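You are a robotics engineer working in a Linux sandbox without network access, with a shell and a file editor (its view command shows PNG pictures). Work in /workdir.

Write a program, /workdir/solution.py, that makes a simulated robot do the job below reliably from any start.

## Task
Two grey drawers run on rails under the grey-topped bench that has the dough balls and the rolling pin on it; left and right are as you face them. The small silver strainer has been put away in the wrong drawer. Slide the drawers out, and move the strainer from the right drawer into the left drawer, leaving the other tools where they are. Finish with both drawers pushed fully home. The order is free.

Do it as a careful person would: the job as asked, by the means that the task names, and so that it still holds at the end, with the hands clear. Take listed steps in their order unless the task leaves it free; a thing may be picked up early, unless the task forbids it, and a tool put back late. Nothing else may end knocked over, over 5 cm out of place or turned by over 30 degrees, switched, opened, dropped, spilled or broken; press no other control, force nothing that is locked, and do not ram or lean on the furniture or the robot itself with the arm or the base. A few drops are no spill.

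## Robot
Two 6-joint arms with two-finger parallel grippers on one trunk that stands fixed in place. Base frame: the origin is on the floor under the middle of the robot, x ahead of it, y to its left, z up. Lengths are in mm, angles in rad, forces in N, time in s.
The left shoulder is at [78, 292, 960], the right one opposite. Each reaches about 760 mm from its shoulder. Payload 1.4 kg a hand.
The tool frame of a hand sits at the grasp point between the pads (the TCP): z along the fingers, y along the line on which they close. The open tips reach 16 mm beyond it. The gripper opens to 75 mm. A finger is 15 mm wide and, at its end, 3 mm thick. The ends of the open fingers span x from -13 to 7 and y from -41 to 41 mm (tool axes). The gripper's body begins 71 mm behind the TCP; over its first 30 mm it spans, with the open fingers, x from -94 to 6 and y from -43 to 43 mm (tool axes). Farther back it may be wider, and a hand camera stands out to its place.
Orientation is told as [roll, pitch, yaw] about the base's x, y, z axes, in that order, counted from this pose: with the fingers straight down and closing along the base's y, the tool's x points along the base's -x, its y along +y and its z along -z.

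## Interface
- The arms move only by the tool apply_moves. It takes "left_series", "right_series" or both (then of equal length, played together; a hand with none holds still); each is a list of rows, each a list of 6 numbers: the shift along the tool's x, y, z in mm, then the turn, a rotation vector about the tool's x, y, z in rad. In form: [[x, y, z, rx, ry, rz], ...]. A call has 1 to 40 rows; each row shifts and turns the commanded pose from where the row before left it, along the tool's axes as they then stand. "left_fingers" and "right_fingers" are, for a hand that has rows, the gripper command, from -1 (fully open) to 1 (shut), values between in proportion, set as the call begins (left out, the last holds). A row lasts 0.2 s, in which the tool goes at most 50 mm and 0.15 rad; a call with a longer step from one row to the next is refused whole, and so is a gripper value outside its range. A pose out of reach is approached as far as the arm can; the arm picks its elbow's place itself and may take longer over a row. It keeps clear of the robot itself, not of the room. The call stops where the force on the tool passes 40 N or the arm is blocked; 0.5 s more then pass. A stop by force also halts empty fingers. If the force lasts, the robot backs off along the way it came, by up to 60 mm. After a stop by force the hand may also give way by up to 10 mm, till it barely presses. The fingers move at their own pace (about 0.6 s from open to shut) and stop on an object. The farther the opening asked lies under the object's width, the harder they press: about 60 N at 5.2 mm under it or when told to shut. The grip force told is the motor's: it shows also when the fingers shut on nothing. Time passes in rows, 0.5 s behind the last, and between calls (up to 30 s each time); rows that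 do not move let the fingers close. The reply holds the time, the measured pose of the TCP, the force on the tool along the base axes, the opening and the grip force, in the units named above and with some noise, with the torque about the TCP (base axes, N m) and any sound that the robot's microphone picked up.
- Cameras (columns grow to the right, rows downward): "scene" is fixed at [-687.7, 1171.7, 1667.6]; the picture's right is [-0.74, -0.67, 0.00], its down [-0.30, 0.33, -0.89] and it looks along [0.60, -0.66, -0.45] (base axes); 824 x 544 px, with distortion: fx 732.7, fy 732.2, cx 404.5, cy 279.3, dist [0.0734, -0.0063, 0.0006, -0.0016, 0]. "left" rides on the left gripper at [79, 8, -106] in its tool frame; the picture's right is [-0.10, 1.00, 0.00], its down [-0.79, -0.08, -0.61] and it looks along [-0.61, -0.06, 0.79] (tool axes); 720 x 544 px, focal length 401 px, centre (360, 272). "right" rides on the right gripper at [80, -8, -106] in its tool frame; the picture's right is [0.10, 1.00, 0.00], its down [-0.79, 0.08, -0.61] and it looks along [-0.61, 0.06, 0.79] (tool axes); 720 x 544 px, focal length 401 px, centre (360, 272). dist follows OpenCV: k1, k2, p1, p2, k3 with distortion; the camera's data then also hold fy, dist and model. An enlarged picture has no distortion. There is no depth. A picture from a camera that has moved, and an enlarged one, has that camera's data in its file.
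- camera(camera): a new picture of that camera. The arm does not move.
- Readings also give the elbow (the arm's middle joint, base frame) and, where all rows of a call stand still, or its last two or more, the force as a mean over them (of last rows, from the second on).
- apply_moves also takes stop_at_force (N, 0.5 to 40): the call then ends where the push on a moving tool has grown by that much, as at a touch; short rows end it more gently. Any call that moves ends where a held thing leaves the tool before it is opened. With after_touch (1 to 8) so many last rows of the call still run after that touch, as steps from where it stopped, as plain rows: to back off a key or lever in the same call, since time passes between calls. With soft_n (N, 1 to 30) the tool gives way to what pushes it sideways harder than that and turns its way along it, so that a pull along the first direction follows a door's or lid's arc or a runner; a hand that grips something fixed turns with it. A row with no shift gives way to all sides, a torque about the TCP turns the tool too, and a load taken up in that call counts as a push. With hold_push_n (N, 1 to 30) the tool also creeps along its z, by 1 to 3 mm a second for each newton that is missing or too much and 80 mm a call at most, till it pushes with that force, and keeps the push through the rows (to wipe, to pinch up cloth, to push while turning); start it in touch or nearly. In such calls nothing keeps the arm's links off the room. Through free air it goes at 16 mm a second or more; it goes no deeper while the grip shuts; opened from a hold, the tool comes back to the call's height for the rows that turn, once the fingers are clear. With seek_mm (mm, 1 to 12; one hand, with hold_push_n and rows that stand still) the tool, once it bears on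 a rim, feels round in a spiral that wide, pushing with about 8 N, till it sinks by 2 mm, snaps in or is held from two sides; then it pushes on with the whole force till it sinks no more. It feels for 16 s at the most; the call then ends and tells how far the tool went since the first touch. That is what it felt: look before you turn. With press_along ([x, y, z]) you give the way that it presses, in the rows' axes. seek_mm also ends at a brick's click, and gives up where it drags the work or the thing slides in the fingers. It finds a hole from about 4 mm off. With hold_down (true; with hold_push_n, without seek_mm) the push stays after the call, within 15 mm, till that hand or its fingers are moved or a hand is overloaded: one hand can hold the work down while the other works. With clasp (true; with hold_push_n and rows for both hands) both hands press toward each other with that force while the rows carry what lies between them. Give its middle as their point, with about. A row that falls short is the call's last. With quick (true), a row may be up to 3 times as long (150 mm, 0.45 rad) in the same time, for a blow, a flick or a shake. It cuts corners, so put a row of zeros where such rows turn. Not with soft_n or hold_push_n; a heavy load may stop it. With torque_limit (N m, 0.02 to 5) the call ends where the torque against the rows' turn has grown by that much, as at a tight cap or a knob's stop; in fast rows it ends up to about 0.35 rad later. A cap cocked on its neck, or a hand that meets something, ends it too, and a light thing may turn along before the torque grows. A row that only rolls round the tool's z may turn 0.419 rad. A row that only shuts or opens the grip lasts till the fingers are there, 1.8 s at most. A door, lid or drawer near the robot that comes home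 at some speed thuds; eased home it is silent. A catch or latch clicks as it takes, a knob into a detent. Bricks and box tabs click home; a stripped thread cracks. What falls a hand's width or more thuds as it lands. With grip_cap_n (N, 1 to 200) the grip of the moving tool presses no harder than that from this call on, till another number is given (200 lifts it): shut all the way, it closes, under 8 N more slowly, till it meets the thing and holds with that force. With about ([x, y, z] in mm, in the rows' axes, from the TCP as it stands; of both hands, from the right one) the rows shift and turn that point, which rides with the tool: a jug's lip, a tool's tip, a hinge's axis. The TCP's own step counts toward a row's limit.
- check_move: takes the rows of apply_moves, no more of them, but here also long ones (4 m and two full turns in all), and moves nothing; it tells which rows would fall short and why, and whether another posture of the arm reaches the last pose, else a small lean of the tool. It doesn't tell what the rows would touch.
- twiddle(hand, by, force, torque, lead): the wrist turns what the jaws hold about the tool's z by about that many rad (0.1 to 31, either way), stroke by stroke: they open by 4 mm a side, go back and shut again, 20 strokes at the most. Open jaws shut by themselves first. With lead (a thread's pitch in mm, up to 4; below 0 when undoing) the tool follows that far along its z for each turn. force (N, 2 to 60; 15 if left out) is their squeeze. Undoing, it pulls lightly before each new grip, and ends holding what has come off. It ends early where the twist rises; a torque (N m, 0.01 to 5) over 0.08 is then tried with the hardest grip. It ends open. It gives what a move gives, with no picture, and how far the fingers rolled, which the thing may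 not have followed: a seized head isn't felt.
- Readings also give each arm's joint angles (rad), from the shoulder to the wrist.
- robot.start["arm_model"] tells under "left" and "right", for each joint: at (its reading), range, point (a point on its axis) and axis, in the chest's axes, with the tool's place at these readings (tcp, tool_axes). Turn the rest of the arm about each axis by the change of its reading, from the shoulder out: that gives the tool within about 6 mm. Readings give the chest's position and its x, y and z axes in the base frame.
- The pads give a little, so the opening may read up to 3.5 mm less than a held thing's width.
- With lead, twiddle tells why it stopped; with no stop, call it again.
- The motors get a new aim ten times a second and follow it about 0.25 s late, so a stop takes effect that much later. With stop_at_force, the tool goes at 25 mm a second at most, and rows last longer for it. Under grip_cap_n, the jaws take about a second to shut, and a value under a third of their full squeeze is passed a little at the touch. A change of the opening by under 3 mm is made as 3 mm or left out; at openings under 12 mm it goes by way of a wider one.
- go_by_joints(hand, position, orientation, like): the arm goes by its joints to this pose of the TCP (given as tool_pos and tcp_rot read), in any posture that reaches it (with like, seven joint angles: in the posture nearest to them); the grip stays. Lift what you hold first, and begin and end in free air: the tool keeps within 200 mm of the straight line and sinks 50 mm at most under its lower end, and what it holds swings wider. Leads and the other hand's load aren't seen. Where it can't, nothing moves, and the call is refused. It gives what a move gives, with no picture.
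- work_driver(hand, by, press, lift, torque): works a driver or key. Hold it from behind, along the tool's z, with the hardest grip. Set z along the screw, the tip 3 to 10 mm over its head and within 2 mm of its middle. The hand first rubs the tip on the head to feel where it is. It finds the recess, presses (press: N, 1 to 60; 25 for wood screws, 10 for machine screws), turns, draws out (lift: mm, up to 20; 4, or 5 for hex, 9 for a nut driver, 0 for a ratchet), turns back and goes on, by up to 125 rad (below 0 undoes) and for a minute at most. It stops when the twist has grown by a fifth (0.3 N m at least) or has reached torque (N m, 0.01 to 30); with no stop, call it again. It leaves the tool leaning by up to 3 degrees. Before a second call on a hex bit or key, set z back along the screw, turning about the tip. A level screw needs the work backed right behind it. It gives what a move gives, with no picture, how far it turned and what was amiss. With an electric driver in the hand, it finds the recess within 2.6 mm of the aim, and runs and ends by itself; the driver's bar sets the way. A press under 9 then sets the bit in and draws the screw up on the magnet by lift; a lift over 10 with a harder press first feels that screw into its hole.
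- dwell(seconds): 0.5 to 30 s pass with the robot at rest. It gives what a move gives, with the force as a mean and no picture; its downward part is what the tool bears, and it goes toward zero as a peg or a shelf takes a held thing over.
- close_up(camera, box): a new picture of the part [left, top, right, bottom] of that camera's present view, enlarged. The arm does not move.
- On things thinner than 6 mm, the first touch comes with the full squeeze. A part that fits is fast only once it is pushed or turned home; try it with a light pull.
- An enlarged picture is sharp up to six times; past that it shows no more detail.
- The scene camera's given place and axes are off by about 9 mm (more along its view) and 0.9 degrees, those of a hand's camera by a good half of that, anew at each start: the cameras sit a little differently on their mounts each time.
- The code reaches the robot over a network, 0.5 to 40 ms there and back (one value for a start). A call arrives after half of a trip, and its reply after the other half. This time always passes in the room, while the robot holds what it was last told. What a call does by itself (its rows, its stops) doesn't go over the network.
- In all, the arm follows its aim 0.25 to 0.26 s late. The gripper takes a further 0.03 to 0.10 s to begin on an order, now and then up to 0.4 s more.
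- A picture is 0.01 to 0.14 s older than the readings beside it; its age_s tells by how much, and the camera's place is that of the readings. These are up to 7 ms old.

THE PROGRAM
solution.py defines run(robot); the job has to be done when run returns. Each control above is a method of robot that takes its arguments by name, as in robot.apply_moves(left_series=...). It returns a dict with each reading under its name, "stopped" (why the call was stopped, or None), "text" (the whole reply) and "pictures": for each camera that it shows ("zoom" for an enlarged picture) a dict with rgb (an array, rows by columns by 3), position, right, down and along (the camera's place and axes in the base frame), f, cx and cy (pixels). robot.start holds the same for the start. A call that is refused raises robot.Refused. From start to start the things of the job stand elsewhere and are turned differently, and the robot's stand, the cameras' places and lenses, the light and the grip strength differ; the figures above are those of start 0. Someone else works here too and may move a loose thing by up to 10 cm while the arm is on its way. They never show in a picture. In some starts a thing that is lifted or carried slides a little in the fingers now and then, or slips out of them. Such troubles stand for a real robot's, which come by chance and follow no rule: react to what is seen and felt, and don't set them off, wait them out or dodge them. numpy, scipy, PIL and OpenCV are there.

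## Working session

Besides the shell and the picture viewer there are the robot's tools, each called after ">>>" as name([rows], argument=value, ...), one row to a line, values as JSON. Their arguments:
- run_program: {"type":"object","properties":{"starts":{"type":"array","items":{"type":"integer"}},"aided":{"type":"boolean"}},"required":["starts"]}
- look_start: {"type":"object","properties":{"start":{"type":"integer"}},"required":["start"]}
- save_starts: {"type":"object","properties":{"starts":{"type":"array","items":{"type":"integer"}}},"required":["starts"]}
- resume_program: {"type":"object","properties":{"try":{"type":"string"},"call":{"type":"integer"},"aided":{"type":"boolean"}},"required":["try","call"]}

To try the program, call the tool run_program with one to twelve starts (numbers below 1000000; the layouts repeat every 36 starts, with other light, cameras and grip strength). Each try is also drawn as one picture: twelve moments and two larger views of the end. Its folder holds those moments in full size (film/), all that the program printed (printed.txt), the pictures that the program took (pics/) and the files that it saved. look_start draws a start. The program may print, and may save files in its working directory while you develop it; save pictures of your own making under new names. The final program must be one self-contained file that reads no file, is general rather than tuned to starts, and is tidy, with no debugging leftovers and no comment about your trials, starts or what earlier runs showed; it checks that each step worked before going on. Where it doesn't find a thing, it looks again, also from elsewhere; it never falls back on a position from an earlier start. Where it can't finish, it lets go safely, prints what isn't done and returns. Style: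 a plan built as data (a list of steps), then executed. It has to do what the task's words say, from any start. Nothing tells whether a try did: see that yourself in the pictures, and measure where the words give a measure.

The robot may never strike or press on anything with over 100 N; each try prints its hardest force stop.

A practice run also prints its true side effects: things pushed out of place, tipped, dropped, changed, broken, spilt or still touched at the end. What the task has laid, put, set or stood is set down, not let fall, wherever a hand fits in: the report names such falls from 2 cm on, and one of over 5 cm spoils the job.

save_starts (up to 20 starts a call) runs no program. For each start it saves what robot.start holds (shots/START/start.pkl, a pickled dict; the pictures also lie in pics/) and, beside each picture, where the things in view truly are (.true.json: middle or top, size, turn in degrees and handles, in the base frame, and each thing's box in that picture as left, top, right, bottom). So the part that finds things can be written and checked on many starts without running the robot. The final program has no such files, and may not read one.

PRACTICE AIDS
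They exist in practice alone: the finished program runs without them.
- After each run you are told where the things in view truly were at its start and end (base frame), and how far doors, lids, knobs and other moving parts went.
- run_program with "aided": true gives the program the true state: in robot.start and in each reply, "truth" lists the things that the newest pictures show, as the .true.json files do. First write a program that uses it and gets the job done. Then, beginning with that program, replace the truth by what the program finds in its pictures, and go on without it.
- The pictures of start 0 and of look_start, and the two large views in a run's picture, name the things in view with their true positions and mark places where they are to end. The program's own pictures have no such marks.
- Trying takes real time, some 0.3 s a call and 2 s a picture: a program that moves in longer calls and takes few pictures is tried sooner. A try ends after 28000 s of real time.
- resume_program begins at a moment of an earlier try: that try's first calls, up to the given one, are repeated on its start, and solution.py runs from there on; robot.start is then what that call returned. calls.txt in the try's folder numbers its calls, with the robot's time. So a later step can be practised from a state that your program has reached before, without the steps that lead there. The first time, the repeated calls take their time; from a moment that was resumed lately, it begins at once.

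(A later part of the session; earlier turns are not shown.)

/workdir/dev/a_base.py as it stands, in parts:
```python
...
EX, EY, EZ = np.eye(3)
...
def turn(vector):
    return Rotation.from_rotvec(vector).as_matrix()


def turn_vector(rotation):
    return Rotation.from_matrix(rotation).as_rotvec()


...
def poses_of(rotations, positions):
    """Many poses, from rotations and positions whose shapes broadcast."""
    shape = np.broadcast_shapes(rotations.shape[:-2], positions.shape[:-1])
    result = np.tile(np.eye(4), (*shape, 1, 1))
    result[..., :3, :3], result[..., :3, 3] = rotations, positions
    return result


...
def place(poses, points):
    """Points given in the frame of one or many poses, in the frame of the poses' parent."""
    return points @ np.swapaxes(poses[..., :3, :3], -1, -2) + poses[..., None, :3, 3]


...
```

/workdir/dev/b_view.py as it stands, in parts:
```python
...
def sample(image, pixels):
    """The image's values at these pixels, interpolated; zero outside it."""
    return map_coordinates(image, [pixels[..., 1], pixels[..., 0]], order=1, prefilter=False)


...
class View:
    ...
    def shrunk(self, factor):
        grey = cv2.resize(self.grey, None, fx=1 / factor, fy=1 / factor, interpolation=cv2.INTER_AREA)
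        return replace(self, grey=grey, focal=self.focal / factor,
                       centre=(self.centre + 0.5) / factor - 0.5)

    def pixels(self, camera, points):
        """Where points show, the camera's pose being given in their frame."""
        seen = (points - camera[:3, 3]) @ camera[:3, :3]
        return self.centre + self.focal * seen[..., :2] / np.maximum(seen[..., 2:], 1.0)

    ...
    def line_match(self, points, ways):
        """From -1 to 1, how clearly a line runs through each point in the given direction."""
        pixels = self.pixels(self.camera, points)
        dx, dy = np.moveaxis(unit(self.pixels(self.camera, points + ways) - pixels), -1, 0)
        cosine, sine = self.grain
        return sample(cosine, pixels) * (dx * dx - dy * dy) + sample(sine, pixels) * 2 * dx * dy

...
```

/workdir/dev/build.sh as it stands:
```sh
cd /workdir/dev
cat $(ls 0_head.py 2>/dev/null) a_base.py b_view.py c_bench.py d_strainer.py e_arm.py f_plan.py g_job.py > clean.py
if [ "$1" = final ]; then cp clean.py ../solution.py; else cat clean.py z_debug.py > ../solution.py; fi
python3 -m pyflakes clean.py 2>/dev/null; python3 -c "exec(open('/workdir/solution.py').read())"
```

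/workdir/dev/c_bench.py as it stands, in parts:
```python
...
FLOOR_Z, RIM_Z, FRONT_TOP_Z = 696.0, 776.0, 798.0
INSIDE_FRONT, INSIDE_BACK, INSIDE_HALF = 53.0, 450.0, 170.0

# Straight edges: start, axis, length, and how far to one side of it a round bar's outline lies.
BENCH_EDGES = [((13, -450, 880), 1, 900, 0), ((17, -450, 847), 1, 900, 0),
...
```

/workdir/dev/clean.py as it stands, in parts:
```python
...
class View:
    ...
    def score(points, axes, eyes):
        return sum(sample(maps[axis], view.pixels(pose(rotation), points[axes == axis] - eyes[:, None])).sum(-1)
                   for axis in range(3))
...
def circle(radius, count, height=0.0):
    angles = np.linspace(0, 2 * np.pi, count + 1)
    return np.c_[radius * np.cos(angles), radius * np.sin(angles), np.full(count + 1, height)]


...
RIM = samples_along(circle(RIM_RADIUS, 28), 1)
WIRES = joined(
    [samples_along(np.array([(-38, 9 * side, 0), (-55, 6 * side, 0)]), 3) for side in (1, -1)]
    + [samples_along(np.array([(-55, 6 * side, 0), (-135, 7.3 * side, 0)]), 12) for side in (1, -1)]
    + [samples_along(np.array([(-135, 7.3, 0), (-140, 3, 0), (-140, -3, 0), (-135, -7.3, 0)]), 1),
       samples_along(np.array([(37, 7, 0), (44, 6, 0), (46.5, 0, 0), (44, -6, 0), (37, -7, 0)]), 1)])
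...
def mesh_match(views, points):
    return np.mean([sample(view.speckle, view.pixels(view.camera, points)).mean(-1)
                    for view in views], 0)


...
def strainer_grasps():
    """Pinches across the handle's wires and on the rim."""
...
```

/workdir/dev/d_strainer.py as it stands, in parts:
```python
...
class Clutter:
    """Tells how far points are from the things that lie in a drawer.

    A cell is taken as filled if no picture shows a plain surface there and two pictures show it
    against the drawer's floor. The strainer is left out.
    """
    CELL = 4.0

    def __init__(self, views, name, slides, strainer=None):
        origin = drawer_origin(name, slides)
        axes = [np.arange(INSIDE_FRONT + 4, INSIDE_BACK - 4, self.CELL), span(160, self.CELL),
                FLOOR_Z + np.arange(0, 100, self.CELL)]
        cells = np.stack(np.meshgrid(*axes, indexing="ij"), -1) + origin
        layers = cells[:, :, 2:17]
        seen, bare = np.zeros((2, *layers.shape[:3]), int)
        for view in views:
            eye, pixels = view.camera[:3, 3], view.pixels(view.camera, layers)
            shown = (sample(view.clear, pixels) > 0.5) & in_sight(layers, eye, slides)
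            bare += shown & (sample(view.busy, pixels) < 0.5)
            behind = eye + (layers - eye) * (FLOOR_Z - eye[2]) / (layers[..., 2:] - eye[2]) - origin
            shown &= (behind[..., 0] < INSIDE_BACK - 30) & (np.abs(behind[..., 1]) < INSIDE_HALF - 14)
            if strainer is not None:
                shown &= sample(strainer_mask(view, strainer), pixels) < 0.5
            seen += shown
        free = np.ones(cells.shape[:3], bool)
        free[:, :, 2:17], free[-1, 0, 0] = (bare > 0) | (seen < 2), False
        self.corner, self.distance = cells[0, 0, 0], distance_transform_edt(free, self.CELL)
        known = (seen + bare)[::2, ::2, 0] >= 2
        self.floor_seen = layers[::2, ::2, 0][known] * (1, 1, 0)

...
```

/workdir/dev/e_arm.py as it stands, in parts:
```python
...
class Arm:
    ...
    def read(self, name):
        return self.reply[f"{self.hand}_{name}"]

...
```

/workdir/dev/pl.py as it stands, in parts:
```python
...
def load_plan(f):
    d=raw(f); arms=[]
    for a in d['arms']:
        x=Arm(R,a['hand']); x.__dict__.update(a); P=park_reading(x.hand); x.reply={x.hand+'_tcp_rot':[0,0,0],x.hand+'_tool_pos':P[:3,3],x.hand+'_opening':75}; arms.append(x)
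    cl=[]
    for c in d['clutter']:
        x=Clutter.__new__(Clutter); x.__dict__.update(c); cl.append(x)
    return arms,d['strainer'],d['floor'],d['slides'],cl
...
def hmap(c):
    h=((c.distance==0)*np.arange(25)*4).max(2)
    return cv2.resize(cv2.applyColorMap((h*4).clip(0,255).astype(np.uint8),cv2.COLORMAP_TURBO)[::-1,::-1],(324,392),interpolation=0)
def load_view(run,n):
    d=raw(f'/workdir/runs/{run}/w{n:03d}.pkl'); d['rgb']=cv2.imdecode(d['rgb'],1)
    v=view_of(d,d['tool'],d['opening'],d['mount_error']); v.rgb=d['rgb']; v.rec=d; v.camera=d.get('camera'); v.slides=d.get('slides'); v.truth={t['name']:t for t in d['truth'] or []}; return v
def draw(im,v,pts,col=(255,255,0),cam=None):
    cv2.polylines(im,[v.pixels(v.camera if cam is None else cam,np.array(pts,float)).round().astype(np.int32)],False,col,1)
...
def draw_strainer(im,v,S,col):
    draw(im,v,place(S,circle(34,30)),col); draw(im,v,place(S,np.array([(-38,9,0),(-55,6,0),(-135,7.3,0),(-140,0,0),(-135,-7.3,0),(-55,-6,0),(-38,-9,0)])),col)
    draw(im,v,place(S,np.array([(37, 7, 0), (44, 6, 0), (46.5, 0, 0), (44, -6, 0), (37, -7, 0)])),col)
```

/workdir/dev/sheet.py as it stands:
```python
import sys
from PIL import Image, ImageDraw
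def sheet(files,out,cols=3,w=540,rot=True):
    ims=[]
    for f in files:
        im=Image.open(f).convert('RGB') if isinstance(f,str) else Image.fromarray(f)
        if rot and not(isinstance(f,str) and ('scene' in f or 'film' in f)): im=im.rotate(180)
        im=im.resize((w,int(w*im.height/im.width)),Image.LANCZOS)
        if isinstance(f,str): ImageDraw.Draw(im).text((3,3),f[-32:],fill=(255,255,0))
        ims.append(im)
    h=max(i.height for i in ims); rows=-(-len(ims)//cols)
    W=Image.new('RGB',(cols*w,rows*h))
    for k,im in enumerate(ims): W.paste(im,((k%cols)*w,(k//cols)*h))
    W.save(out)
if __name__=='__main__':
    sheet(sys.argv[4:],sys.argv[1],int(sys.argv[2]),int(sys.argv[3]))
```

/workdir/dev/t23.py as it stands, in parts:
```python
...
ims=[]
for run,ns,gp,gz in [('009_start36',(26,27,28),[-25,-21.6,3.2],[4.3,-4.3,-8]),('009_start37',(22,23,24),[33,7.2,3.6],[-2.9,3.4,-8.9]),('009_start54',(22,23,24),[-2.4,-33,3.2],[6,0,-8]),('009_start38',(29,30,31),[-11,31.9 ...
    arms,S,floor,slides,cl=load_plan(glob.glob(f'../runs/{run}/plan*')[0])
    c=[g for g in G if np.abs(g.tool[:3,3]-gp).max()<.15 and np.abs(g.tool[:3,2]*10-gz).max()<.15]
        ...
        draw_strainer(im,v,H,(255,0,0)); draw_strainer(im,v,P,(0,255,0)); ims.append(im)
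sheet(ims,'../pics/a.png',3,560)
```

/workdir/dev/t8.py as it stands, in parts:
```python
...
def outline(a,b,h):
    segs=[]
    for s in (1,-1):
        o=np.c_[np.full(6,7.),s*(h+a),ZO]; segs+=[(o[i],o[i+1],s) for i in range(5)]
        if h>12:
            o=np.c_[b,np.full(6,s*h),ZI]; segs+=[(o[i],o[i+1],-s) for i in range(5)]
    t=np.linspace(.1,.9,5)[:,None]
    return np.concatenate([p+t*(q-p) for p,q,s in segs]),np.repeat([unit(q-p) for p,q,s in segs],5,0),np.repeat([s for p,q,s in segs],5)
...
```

View /workdir/pics/a.png

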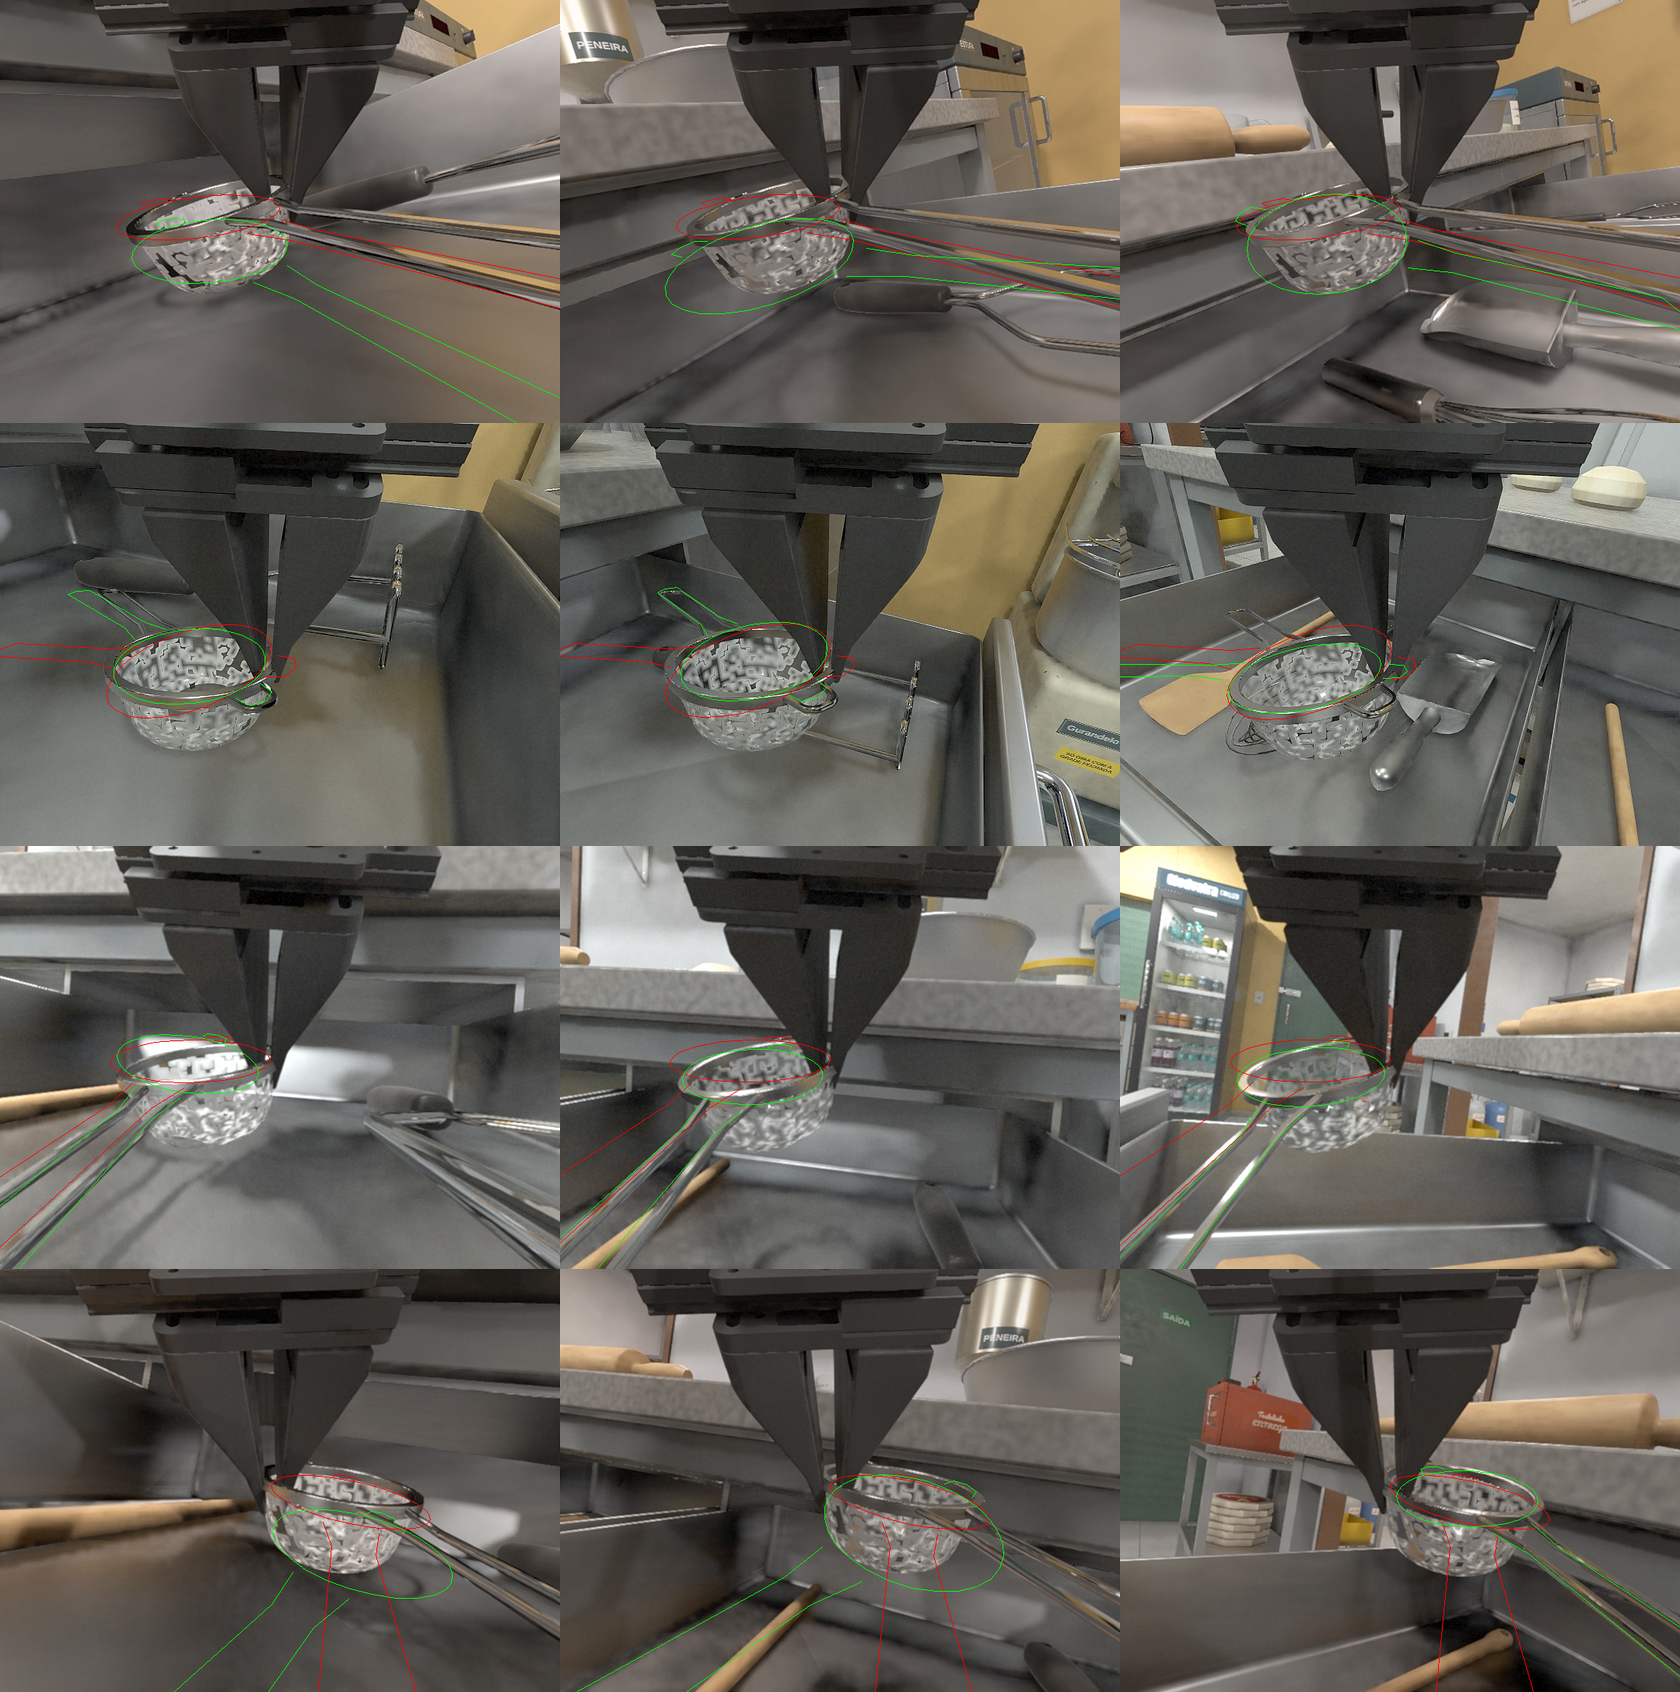

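```bash
cd /workdir/dev && cat > t24.py <<'EOF'
exec(open('pl.py').read())
BOWL=np.r_[circle(26,8,-11)[1:],circle(17,6,-24)[1:]]
ROUND=np.r_[circle(42,10,-16)[1:],circle(28,8,-34)[1:],circle(34,8,9)[1:]]
def lines(views,poses,outline):
    points, ways = place(poses, outline[0]), outline[1] @ np.swapaxes(poses[..., :3, :3], -1, -2)
    return np.mean([v.line_match(points,ways) for v in views],0).sum(-1)/(4+sample(views[0].clear,views[0].pixels(views[0].camera,points)).sum(-1))
def close_match(views,poses):
    return 0.35*lines(views,poses,RIM)+0.35*lines(views,poses,WIRES)+0.5*(mesh_match(views,place(poses,BOWL))-mesh_match(views,place(poses,ROUND)))
def search(score,count):
    random=np.random.default_rng(0); best,spread,n=np.zeros(count),np.eye(count),3000
    for _ in range(12):
        tries=best+random.normal(size=(n,count))@spread; sc=score(tries)-0.008*(tries**2).sum(-1)
        top=tries[np.argsort(-sc)[:20]]; best=top[0]; spread=np.linalg.qr(np.r_[(top-top.mean(0))/np.sqrt(20),0.3*spread],'r'); n=400
    return best
G=list(strainer_grasps())
ims=[]
for run,ns,gp,gz in [('009_start36',(26,27,28),[-25,-21.6,3.2],[4.3,-4.3,-8]),('009_start37',(22,23,24),[33,7.2,3.6],[-2.9,3.4,-8.9]),('009_start54',(22,23,24),[-2.4,-33,3.2],[6,0,-8]),('009_start38',(29,30,31),[-11,31.9,3.1],[6.2,0,-7.8])]:
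    arms,S,floor,slides,cl=load_plan(glob.glob(f'../runs/{run}/plan*')[0])
    c=[g for g in G if np.abs(g.tool[:3,3]-gp).max()<.15 and np.abs(g.tool[:3,2]*10-gz).max()<.15]
    V=[load_view(run,n) for n in ns]
    T=V[0].rec['guess']; g=min(c,key=lambda g:np.linalg.norm(turn_vector((np.linalg.inv(S@g.tool)@T)[:3,:3])))
    for v in V: v.camera=v.mount
    H=np.linalg.inv(g.tool)
    def build(p): return poses_of(turn(p[...,3:6]*[.14,.12,.1]),p[...,:3]*[4,1.5,4])@H@poses_of(turn(p[...,6:]*EZ*.35),np.zeros(3))
    for use in ((0,1),(1,),(1,2)):
        v=V[use[-1]]; im=(255*(v.rgb/255)**.7).astype(np.uint8); t=time.time()
        W=[V[k].shrunk(2.5) for k in use]
        p=search(lambda p:close_match(W,build(p)),7); P=build(p)
        print(run,use,'%.2f'%close_match(W,P),p,np.degrees(turn_vector(H[:3,:3].T@P[:3,:3])),'%.1fs'%(time.time()-t))
        draw_strainer(im,v,P,(0,255,0)); draw(im,v,place(P,circle(18,20,-30)),(0,255,255)); ims.append(im)
sheet(ims,'../pics/a.png',3,560)
EOF
OMP_NUM_THREADS=1 python3 t24.py
```

```text
009_start36 (0, 1) 0.59 [ 0.8 -0.2  0.4  0.3  2.3 -0.5  0.3] [ 9.6 13.   7.6] 0.2s
009_start36 (1,) 0.61 [ 0.2 -0.6 -0.1 -1.  -0.2 -0.2  1.4] [ 1.6 -5.6 34.2] 0.1s
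009_start36 (1, 2) 0.48 [ 0.5  0.9  0.1 -1.1  0.7  0.2 -0. ] [ 8.8 -2.5  4. ] 0.2s
009_start37 (0, 1) 0.46 [-0.  -1.   0.6 -0.6  0.3  1.2 -1.2] [ -5.9   5.1 -28.3] 0.2s
009_start37 (1,) 0.45 [ 0.3 -0.1  0.8 -0.9  1.   0.9 -1.5] [-10.6   4.3 -31. ] 0.1s
009_start37 (1, 2) 0.39 [ 0.1  0.2  0.7 -0.2  0.7  0.3  0.5] [-5.3  1.4  9.4] 0.2s
009_start54 (0, 1) 0.45 [ 0.3  0.5  0.6  0.7 -0.1 -0.4  0.2] [-5.9 -0.2  2.2] 0.2s
009_start54 (1,) 0.60 [ 0.8 -0.9  1.   0.4 -0.2 -0.1  0.1] [-2.6 -1.1  1.4] 0.1s
009_start54 (1, 2) 0.59 [ 1.1 -1.7  0.8  0.4 -0.1 -0.2  0.1] [-3.  -0.6  1. ] 0.2s
009_start38 (0, 1) 0.57 [ 0.5 -0.9 -0.8  1.8  1.2  0.3 -2.4] [-12.5  -2.5 -59.3] 0.2s
009_start38 (1,) 0.61 [-1.3 -1.1 -1.9  1.   2.  -0.2  0.4] [-9.4 10.9  1.2] 0.1s
009_start38 (1, 2) 0.47 [ 0.3  0.5 -0.1  0.5  0.5 -0.8  1.7] [-5.6  3.7 34.1] 0.2s
```

View /workdir/pics/a.png

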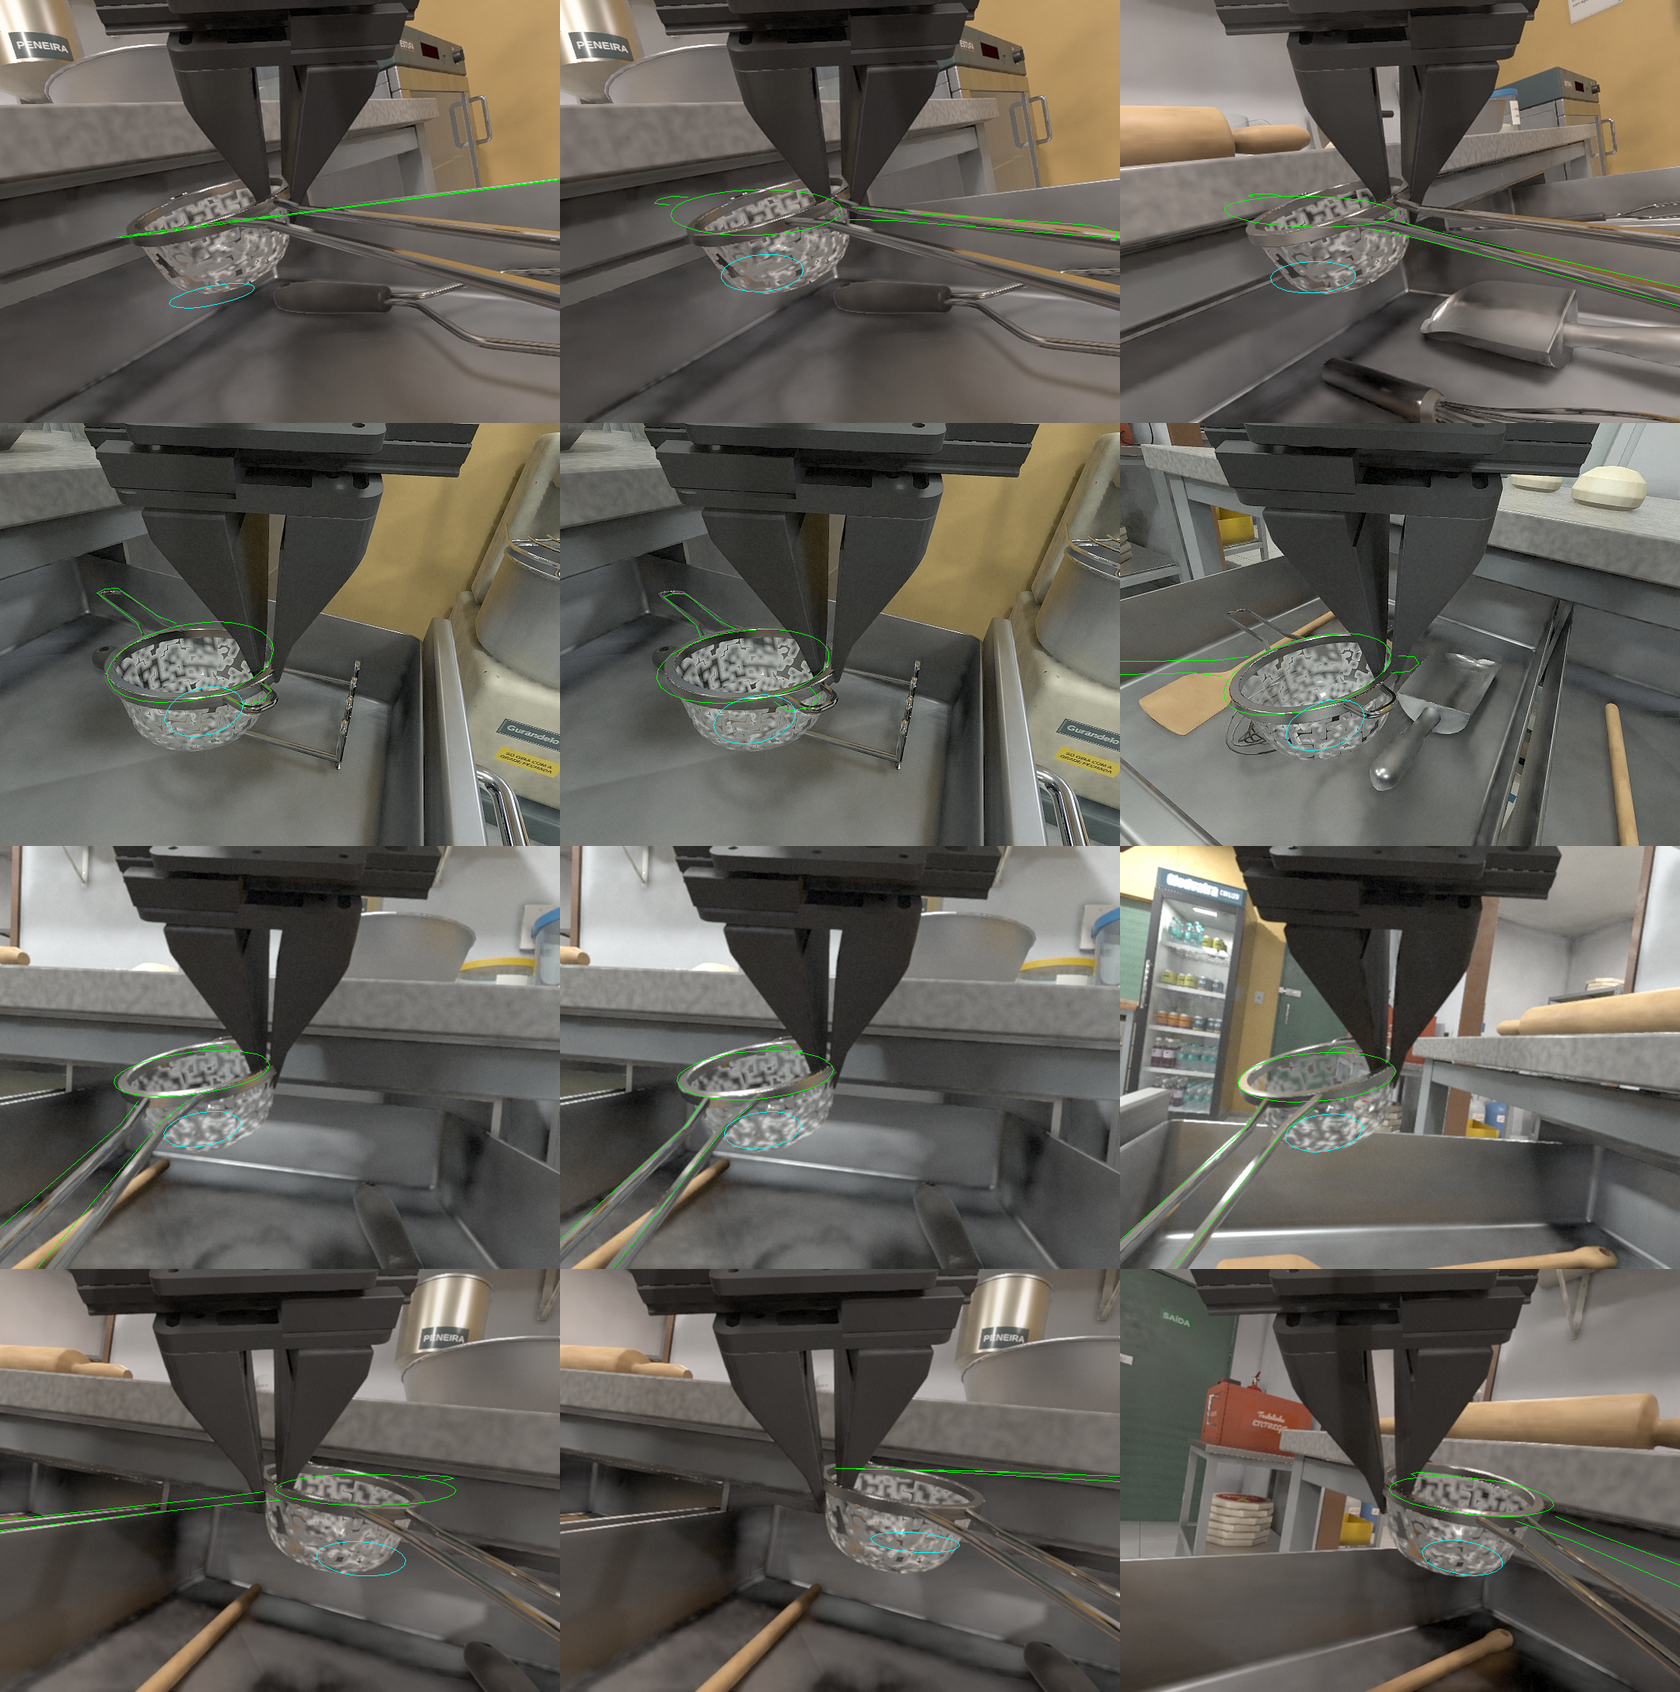

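```bash
cd /workdir/dev && python3 - <<'EOF'
s=open('d_strainer.py').read()
s=s.replace('''axes = [np.arange(INSIDE_FRONT + 4, INSIDE_BACK - 4, self.CELL)''','''axes = [np.arange(INSIDE_FRONT + 16, INSIDE_BACK - 4, self.CELL)''')
s=s.replace('''            behind = eye + (layers - eye) * (FLOOR_Z - eye[2]) / (layers[..., 2:] - eye[2]) - origin
            shown &= (behind[..., 0] < INSIDE_BACK - 30) & (np.abs(behind[..., 1]) < INSIDE_HALF - 14)
''','''            behind = eye + (layers - eye) * (FLOOR_Z - eye[2]) / (layers[..., 2:] - eye[2])
            shown &= (behind[..., 0] < SHADE_X) & (np.abs(behind[..., 1] - origin[1]) < INSIDE_HALF - 14)
''')
s=s.replace('''    against the drawer's floor. The strainer is left out.''','''    against the drawer's lit floor. The strainer is left out.''')
open('d_strainer.py','w').write(s)
s=open('c_bench.py').read()
s=s.replace('''INSIDE_FRONT, INSIDE_BACK, INSIDE_HALF = 53.0, 450.0, 170.0
''','''INSIDE_FRONT, INSIDE_BACK, INSIDE_HALF = 53.0, 450.0, 170.0
SHADE_X = 45.0  # behind this the bench's top shades an open drawer
''')
open('c_bench.py','w').write(s)
EOF
sh build.sh
cat > t22.py <<'EOF'
exec(open('pl.py').read())
ims=[]; out={}
for run,ns in [('009_start36',15),('009_start37',11),('009_start38',18),('009_start54',11)]:
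    arms,S,floor,slides,cl=load_plan(glob.glob(f'../runs/{run}/plan*')[0])
    V=[load_view(run,n) for n in range(ns,ns+8)]
    c=[Clutter(V[:4],'left',slides),Clutter(V[4:],'right',slides,S)]; out[run]=([x.__dict__ for x in c],slides)
    ims.append(np.hstack([hmap(x) for x in c]))
pickle.dump(out,open('clut.pkl','wb'))
cv2.imwrite('../pics/a.png',np.vstack([np.hstack(ims[:2]),np.hstack(ims[2:4])]))
EOF
OMP_NUM_THREADS=1 python3 t22.py; OMP_NUM_THREADS=1 python3 t18.py | cut -c1-250
```

```text
0 [572.  50.] | r: r[90 35  0]60 r[90 10  0]320 | l: l[-90  35   0]70 l[-90  10   0]320 V[0.1 0.1 0.3 0.1] V[0.2 0.1 0.3 0.1] | l: l[-90  10   0]100 l[-90  45   0]0 | r: r[90 15  0]110 r[90 45  0]0 7.3 0.3
1 [622.   0.] | r: r[90 30  0]320 | l: l[-90  30   0]320 V[0.2 0.2 0.4 0.2] V[0.2 0.2 0.4 0.2] | l: l[-90  30   0]160 l[-90  45   0]0 | r: r[90 30  0]160 r[90 45  0]0 5.7 0.2
2 [581.5 369. ] | r: l[-90  40 -30]320 | l: l[-90  35   0]60 l[-90  15  10]260 none V[0.1 0.1 0.3 0.1] V[0.4 0.2 0.5 0.6] | l: l[-90  10   0]90 l[-90  45   0]0 | r: l[-90  50 -30]0 4.4 0.2
4 [522.  50.] | r: r[90 35  0]60 r[90 10  0]280 none | l: l[-90  35   0]80 l[-90   5   0]290 none V[0.1 0.1 0.3 0.1] V[0.2 0.1 0.3 0.1] | l: l[-90   5   0]110 l[-90  45   0]0 | r: r[90 10  0]90 r[90 45  0]0 7.0 0.3
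5 [622. 100.] | r: r[90 30 10]320 | l: l[-90  35   0]60 l[-90  15   0]320 V[0.2 0.2 0.4 0.2] V[0.2 0.2 0.4 0.2] | l: l[-90  20   0]150 l[-90  45   0]0 | r: r[90 30  0]270 r[90 45  0]0 6.8 0.3
6 [572.   0.] | r: r[90 35  0]70 r[90 10  0]320 | l: l[-90  35   0]70 l[-90  10   0]320 V[0.2 0.1 0.3 0.1] V[0.2 0.1 0.3 0.1] | l: l[-90  15   0]100 l[-90  45   0]0 | r: r[90 15  0]100 r[90 45  0]0 7.1 0.3
7 [622.  50.] | r: r[90 30  0]320 | l: l[-90  30   0]320 V[0.2 0.1 0.4 0.2] V[0.2 0.2 0.4 0.2] | l: l[-90  20   0]150 l[-90  45   0]0 | r: r[90 30  0]170 r[90 45  0]0 5.8 0.3
12 [522. 100.] | r: r[90 35  0]60 r[90 10  0]280 none | l: l[-90  35   0]80 l[-90   5   0]280 none V[0.1 0.1 0.3 0.1] V[0.2 0.2 0.4 0.1] | l: l[-90  10   0]100 l[-90  50  10]0 | r: r[90 10  0]110 r[90 45  0]0 6.9 0.3
18 [672. -50.] | r: r[90 35  0]320 | l: l[-90  40   0]320 V[0.2 0.2 0.5 0.2] V[0.2 0.2 0.4 0.2] | l: l[-90  45 -10]0 | r: r[ 90  45 -10]0 4.3 0.2
```

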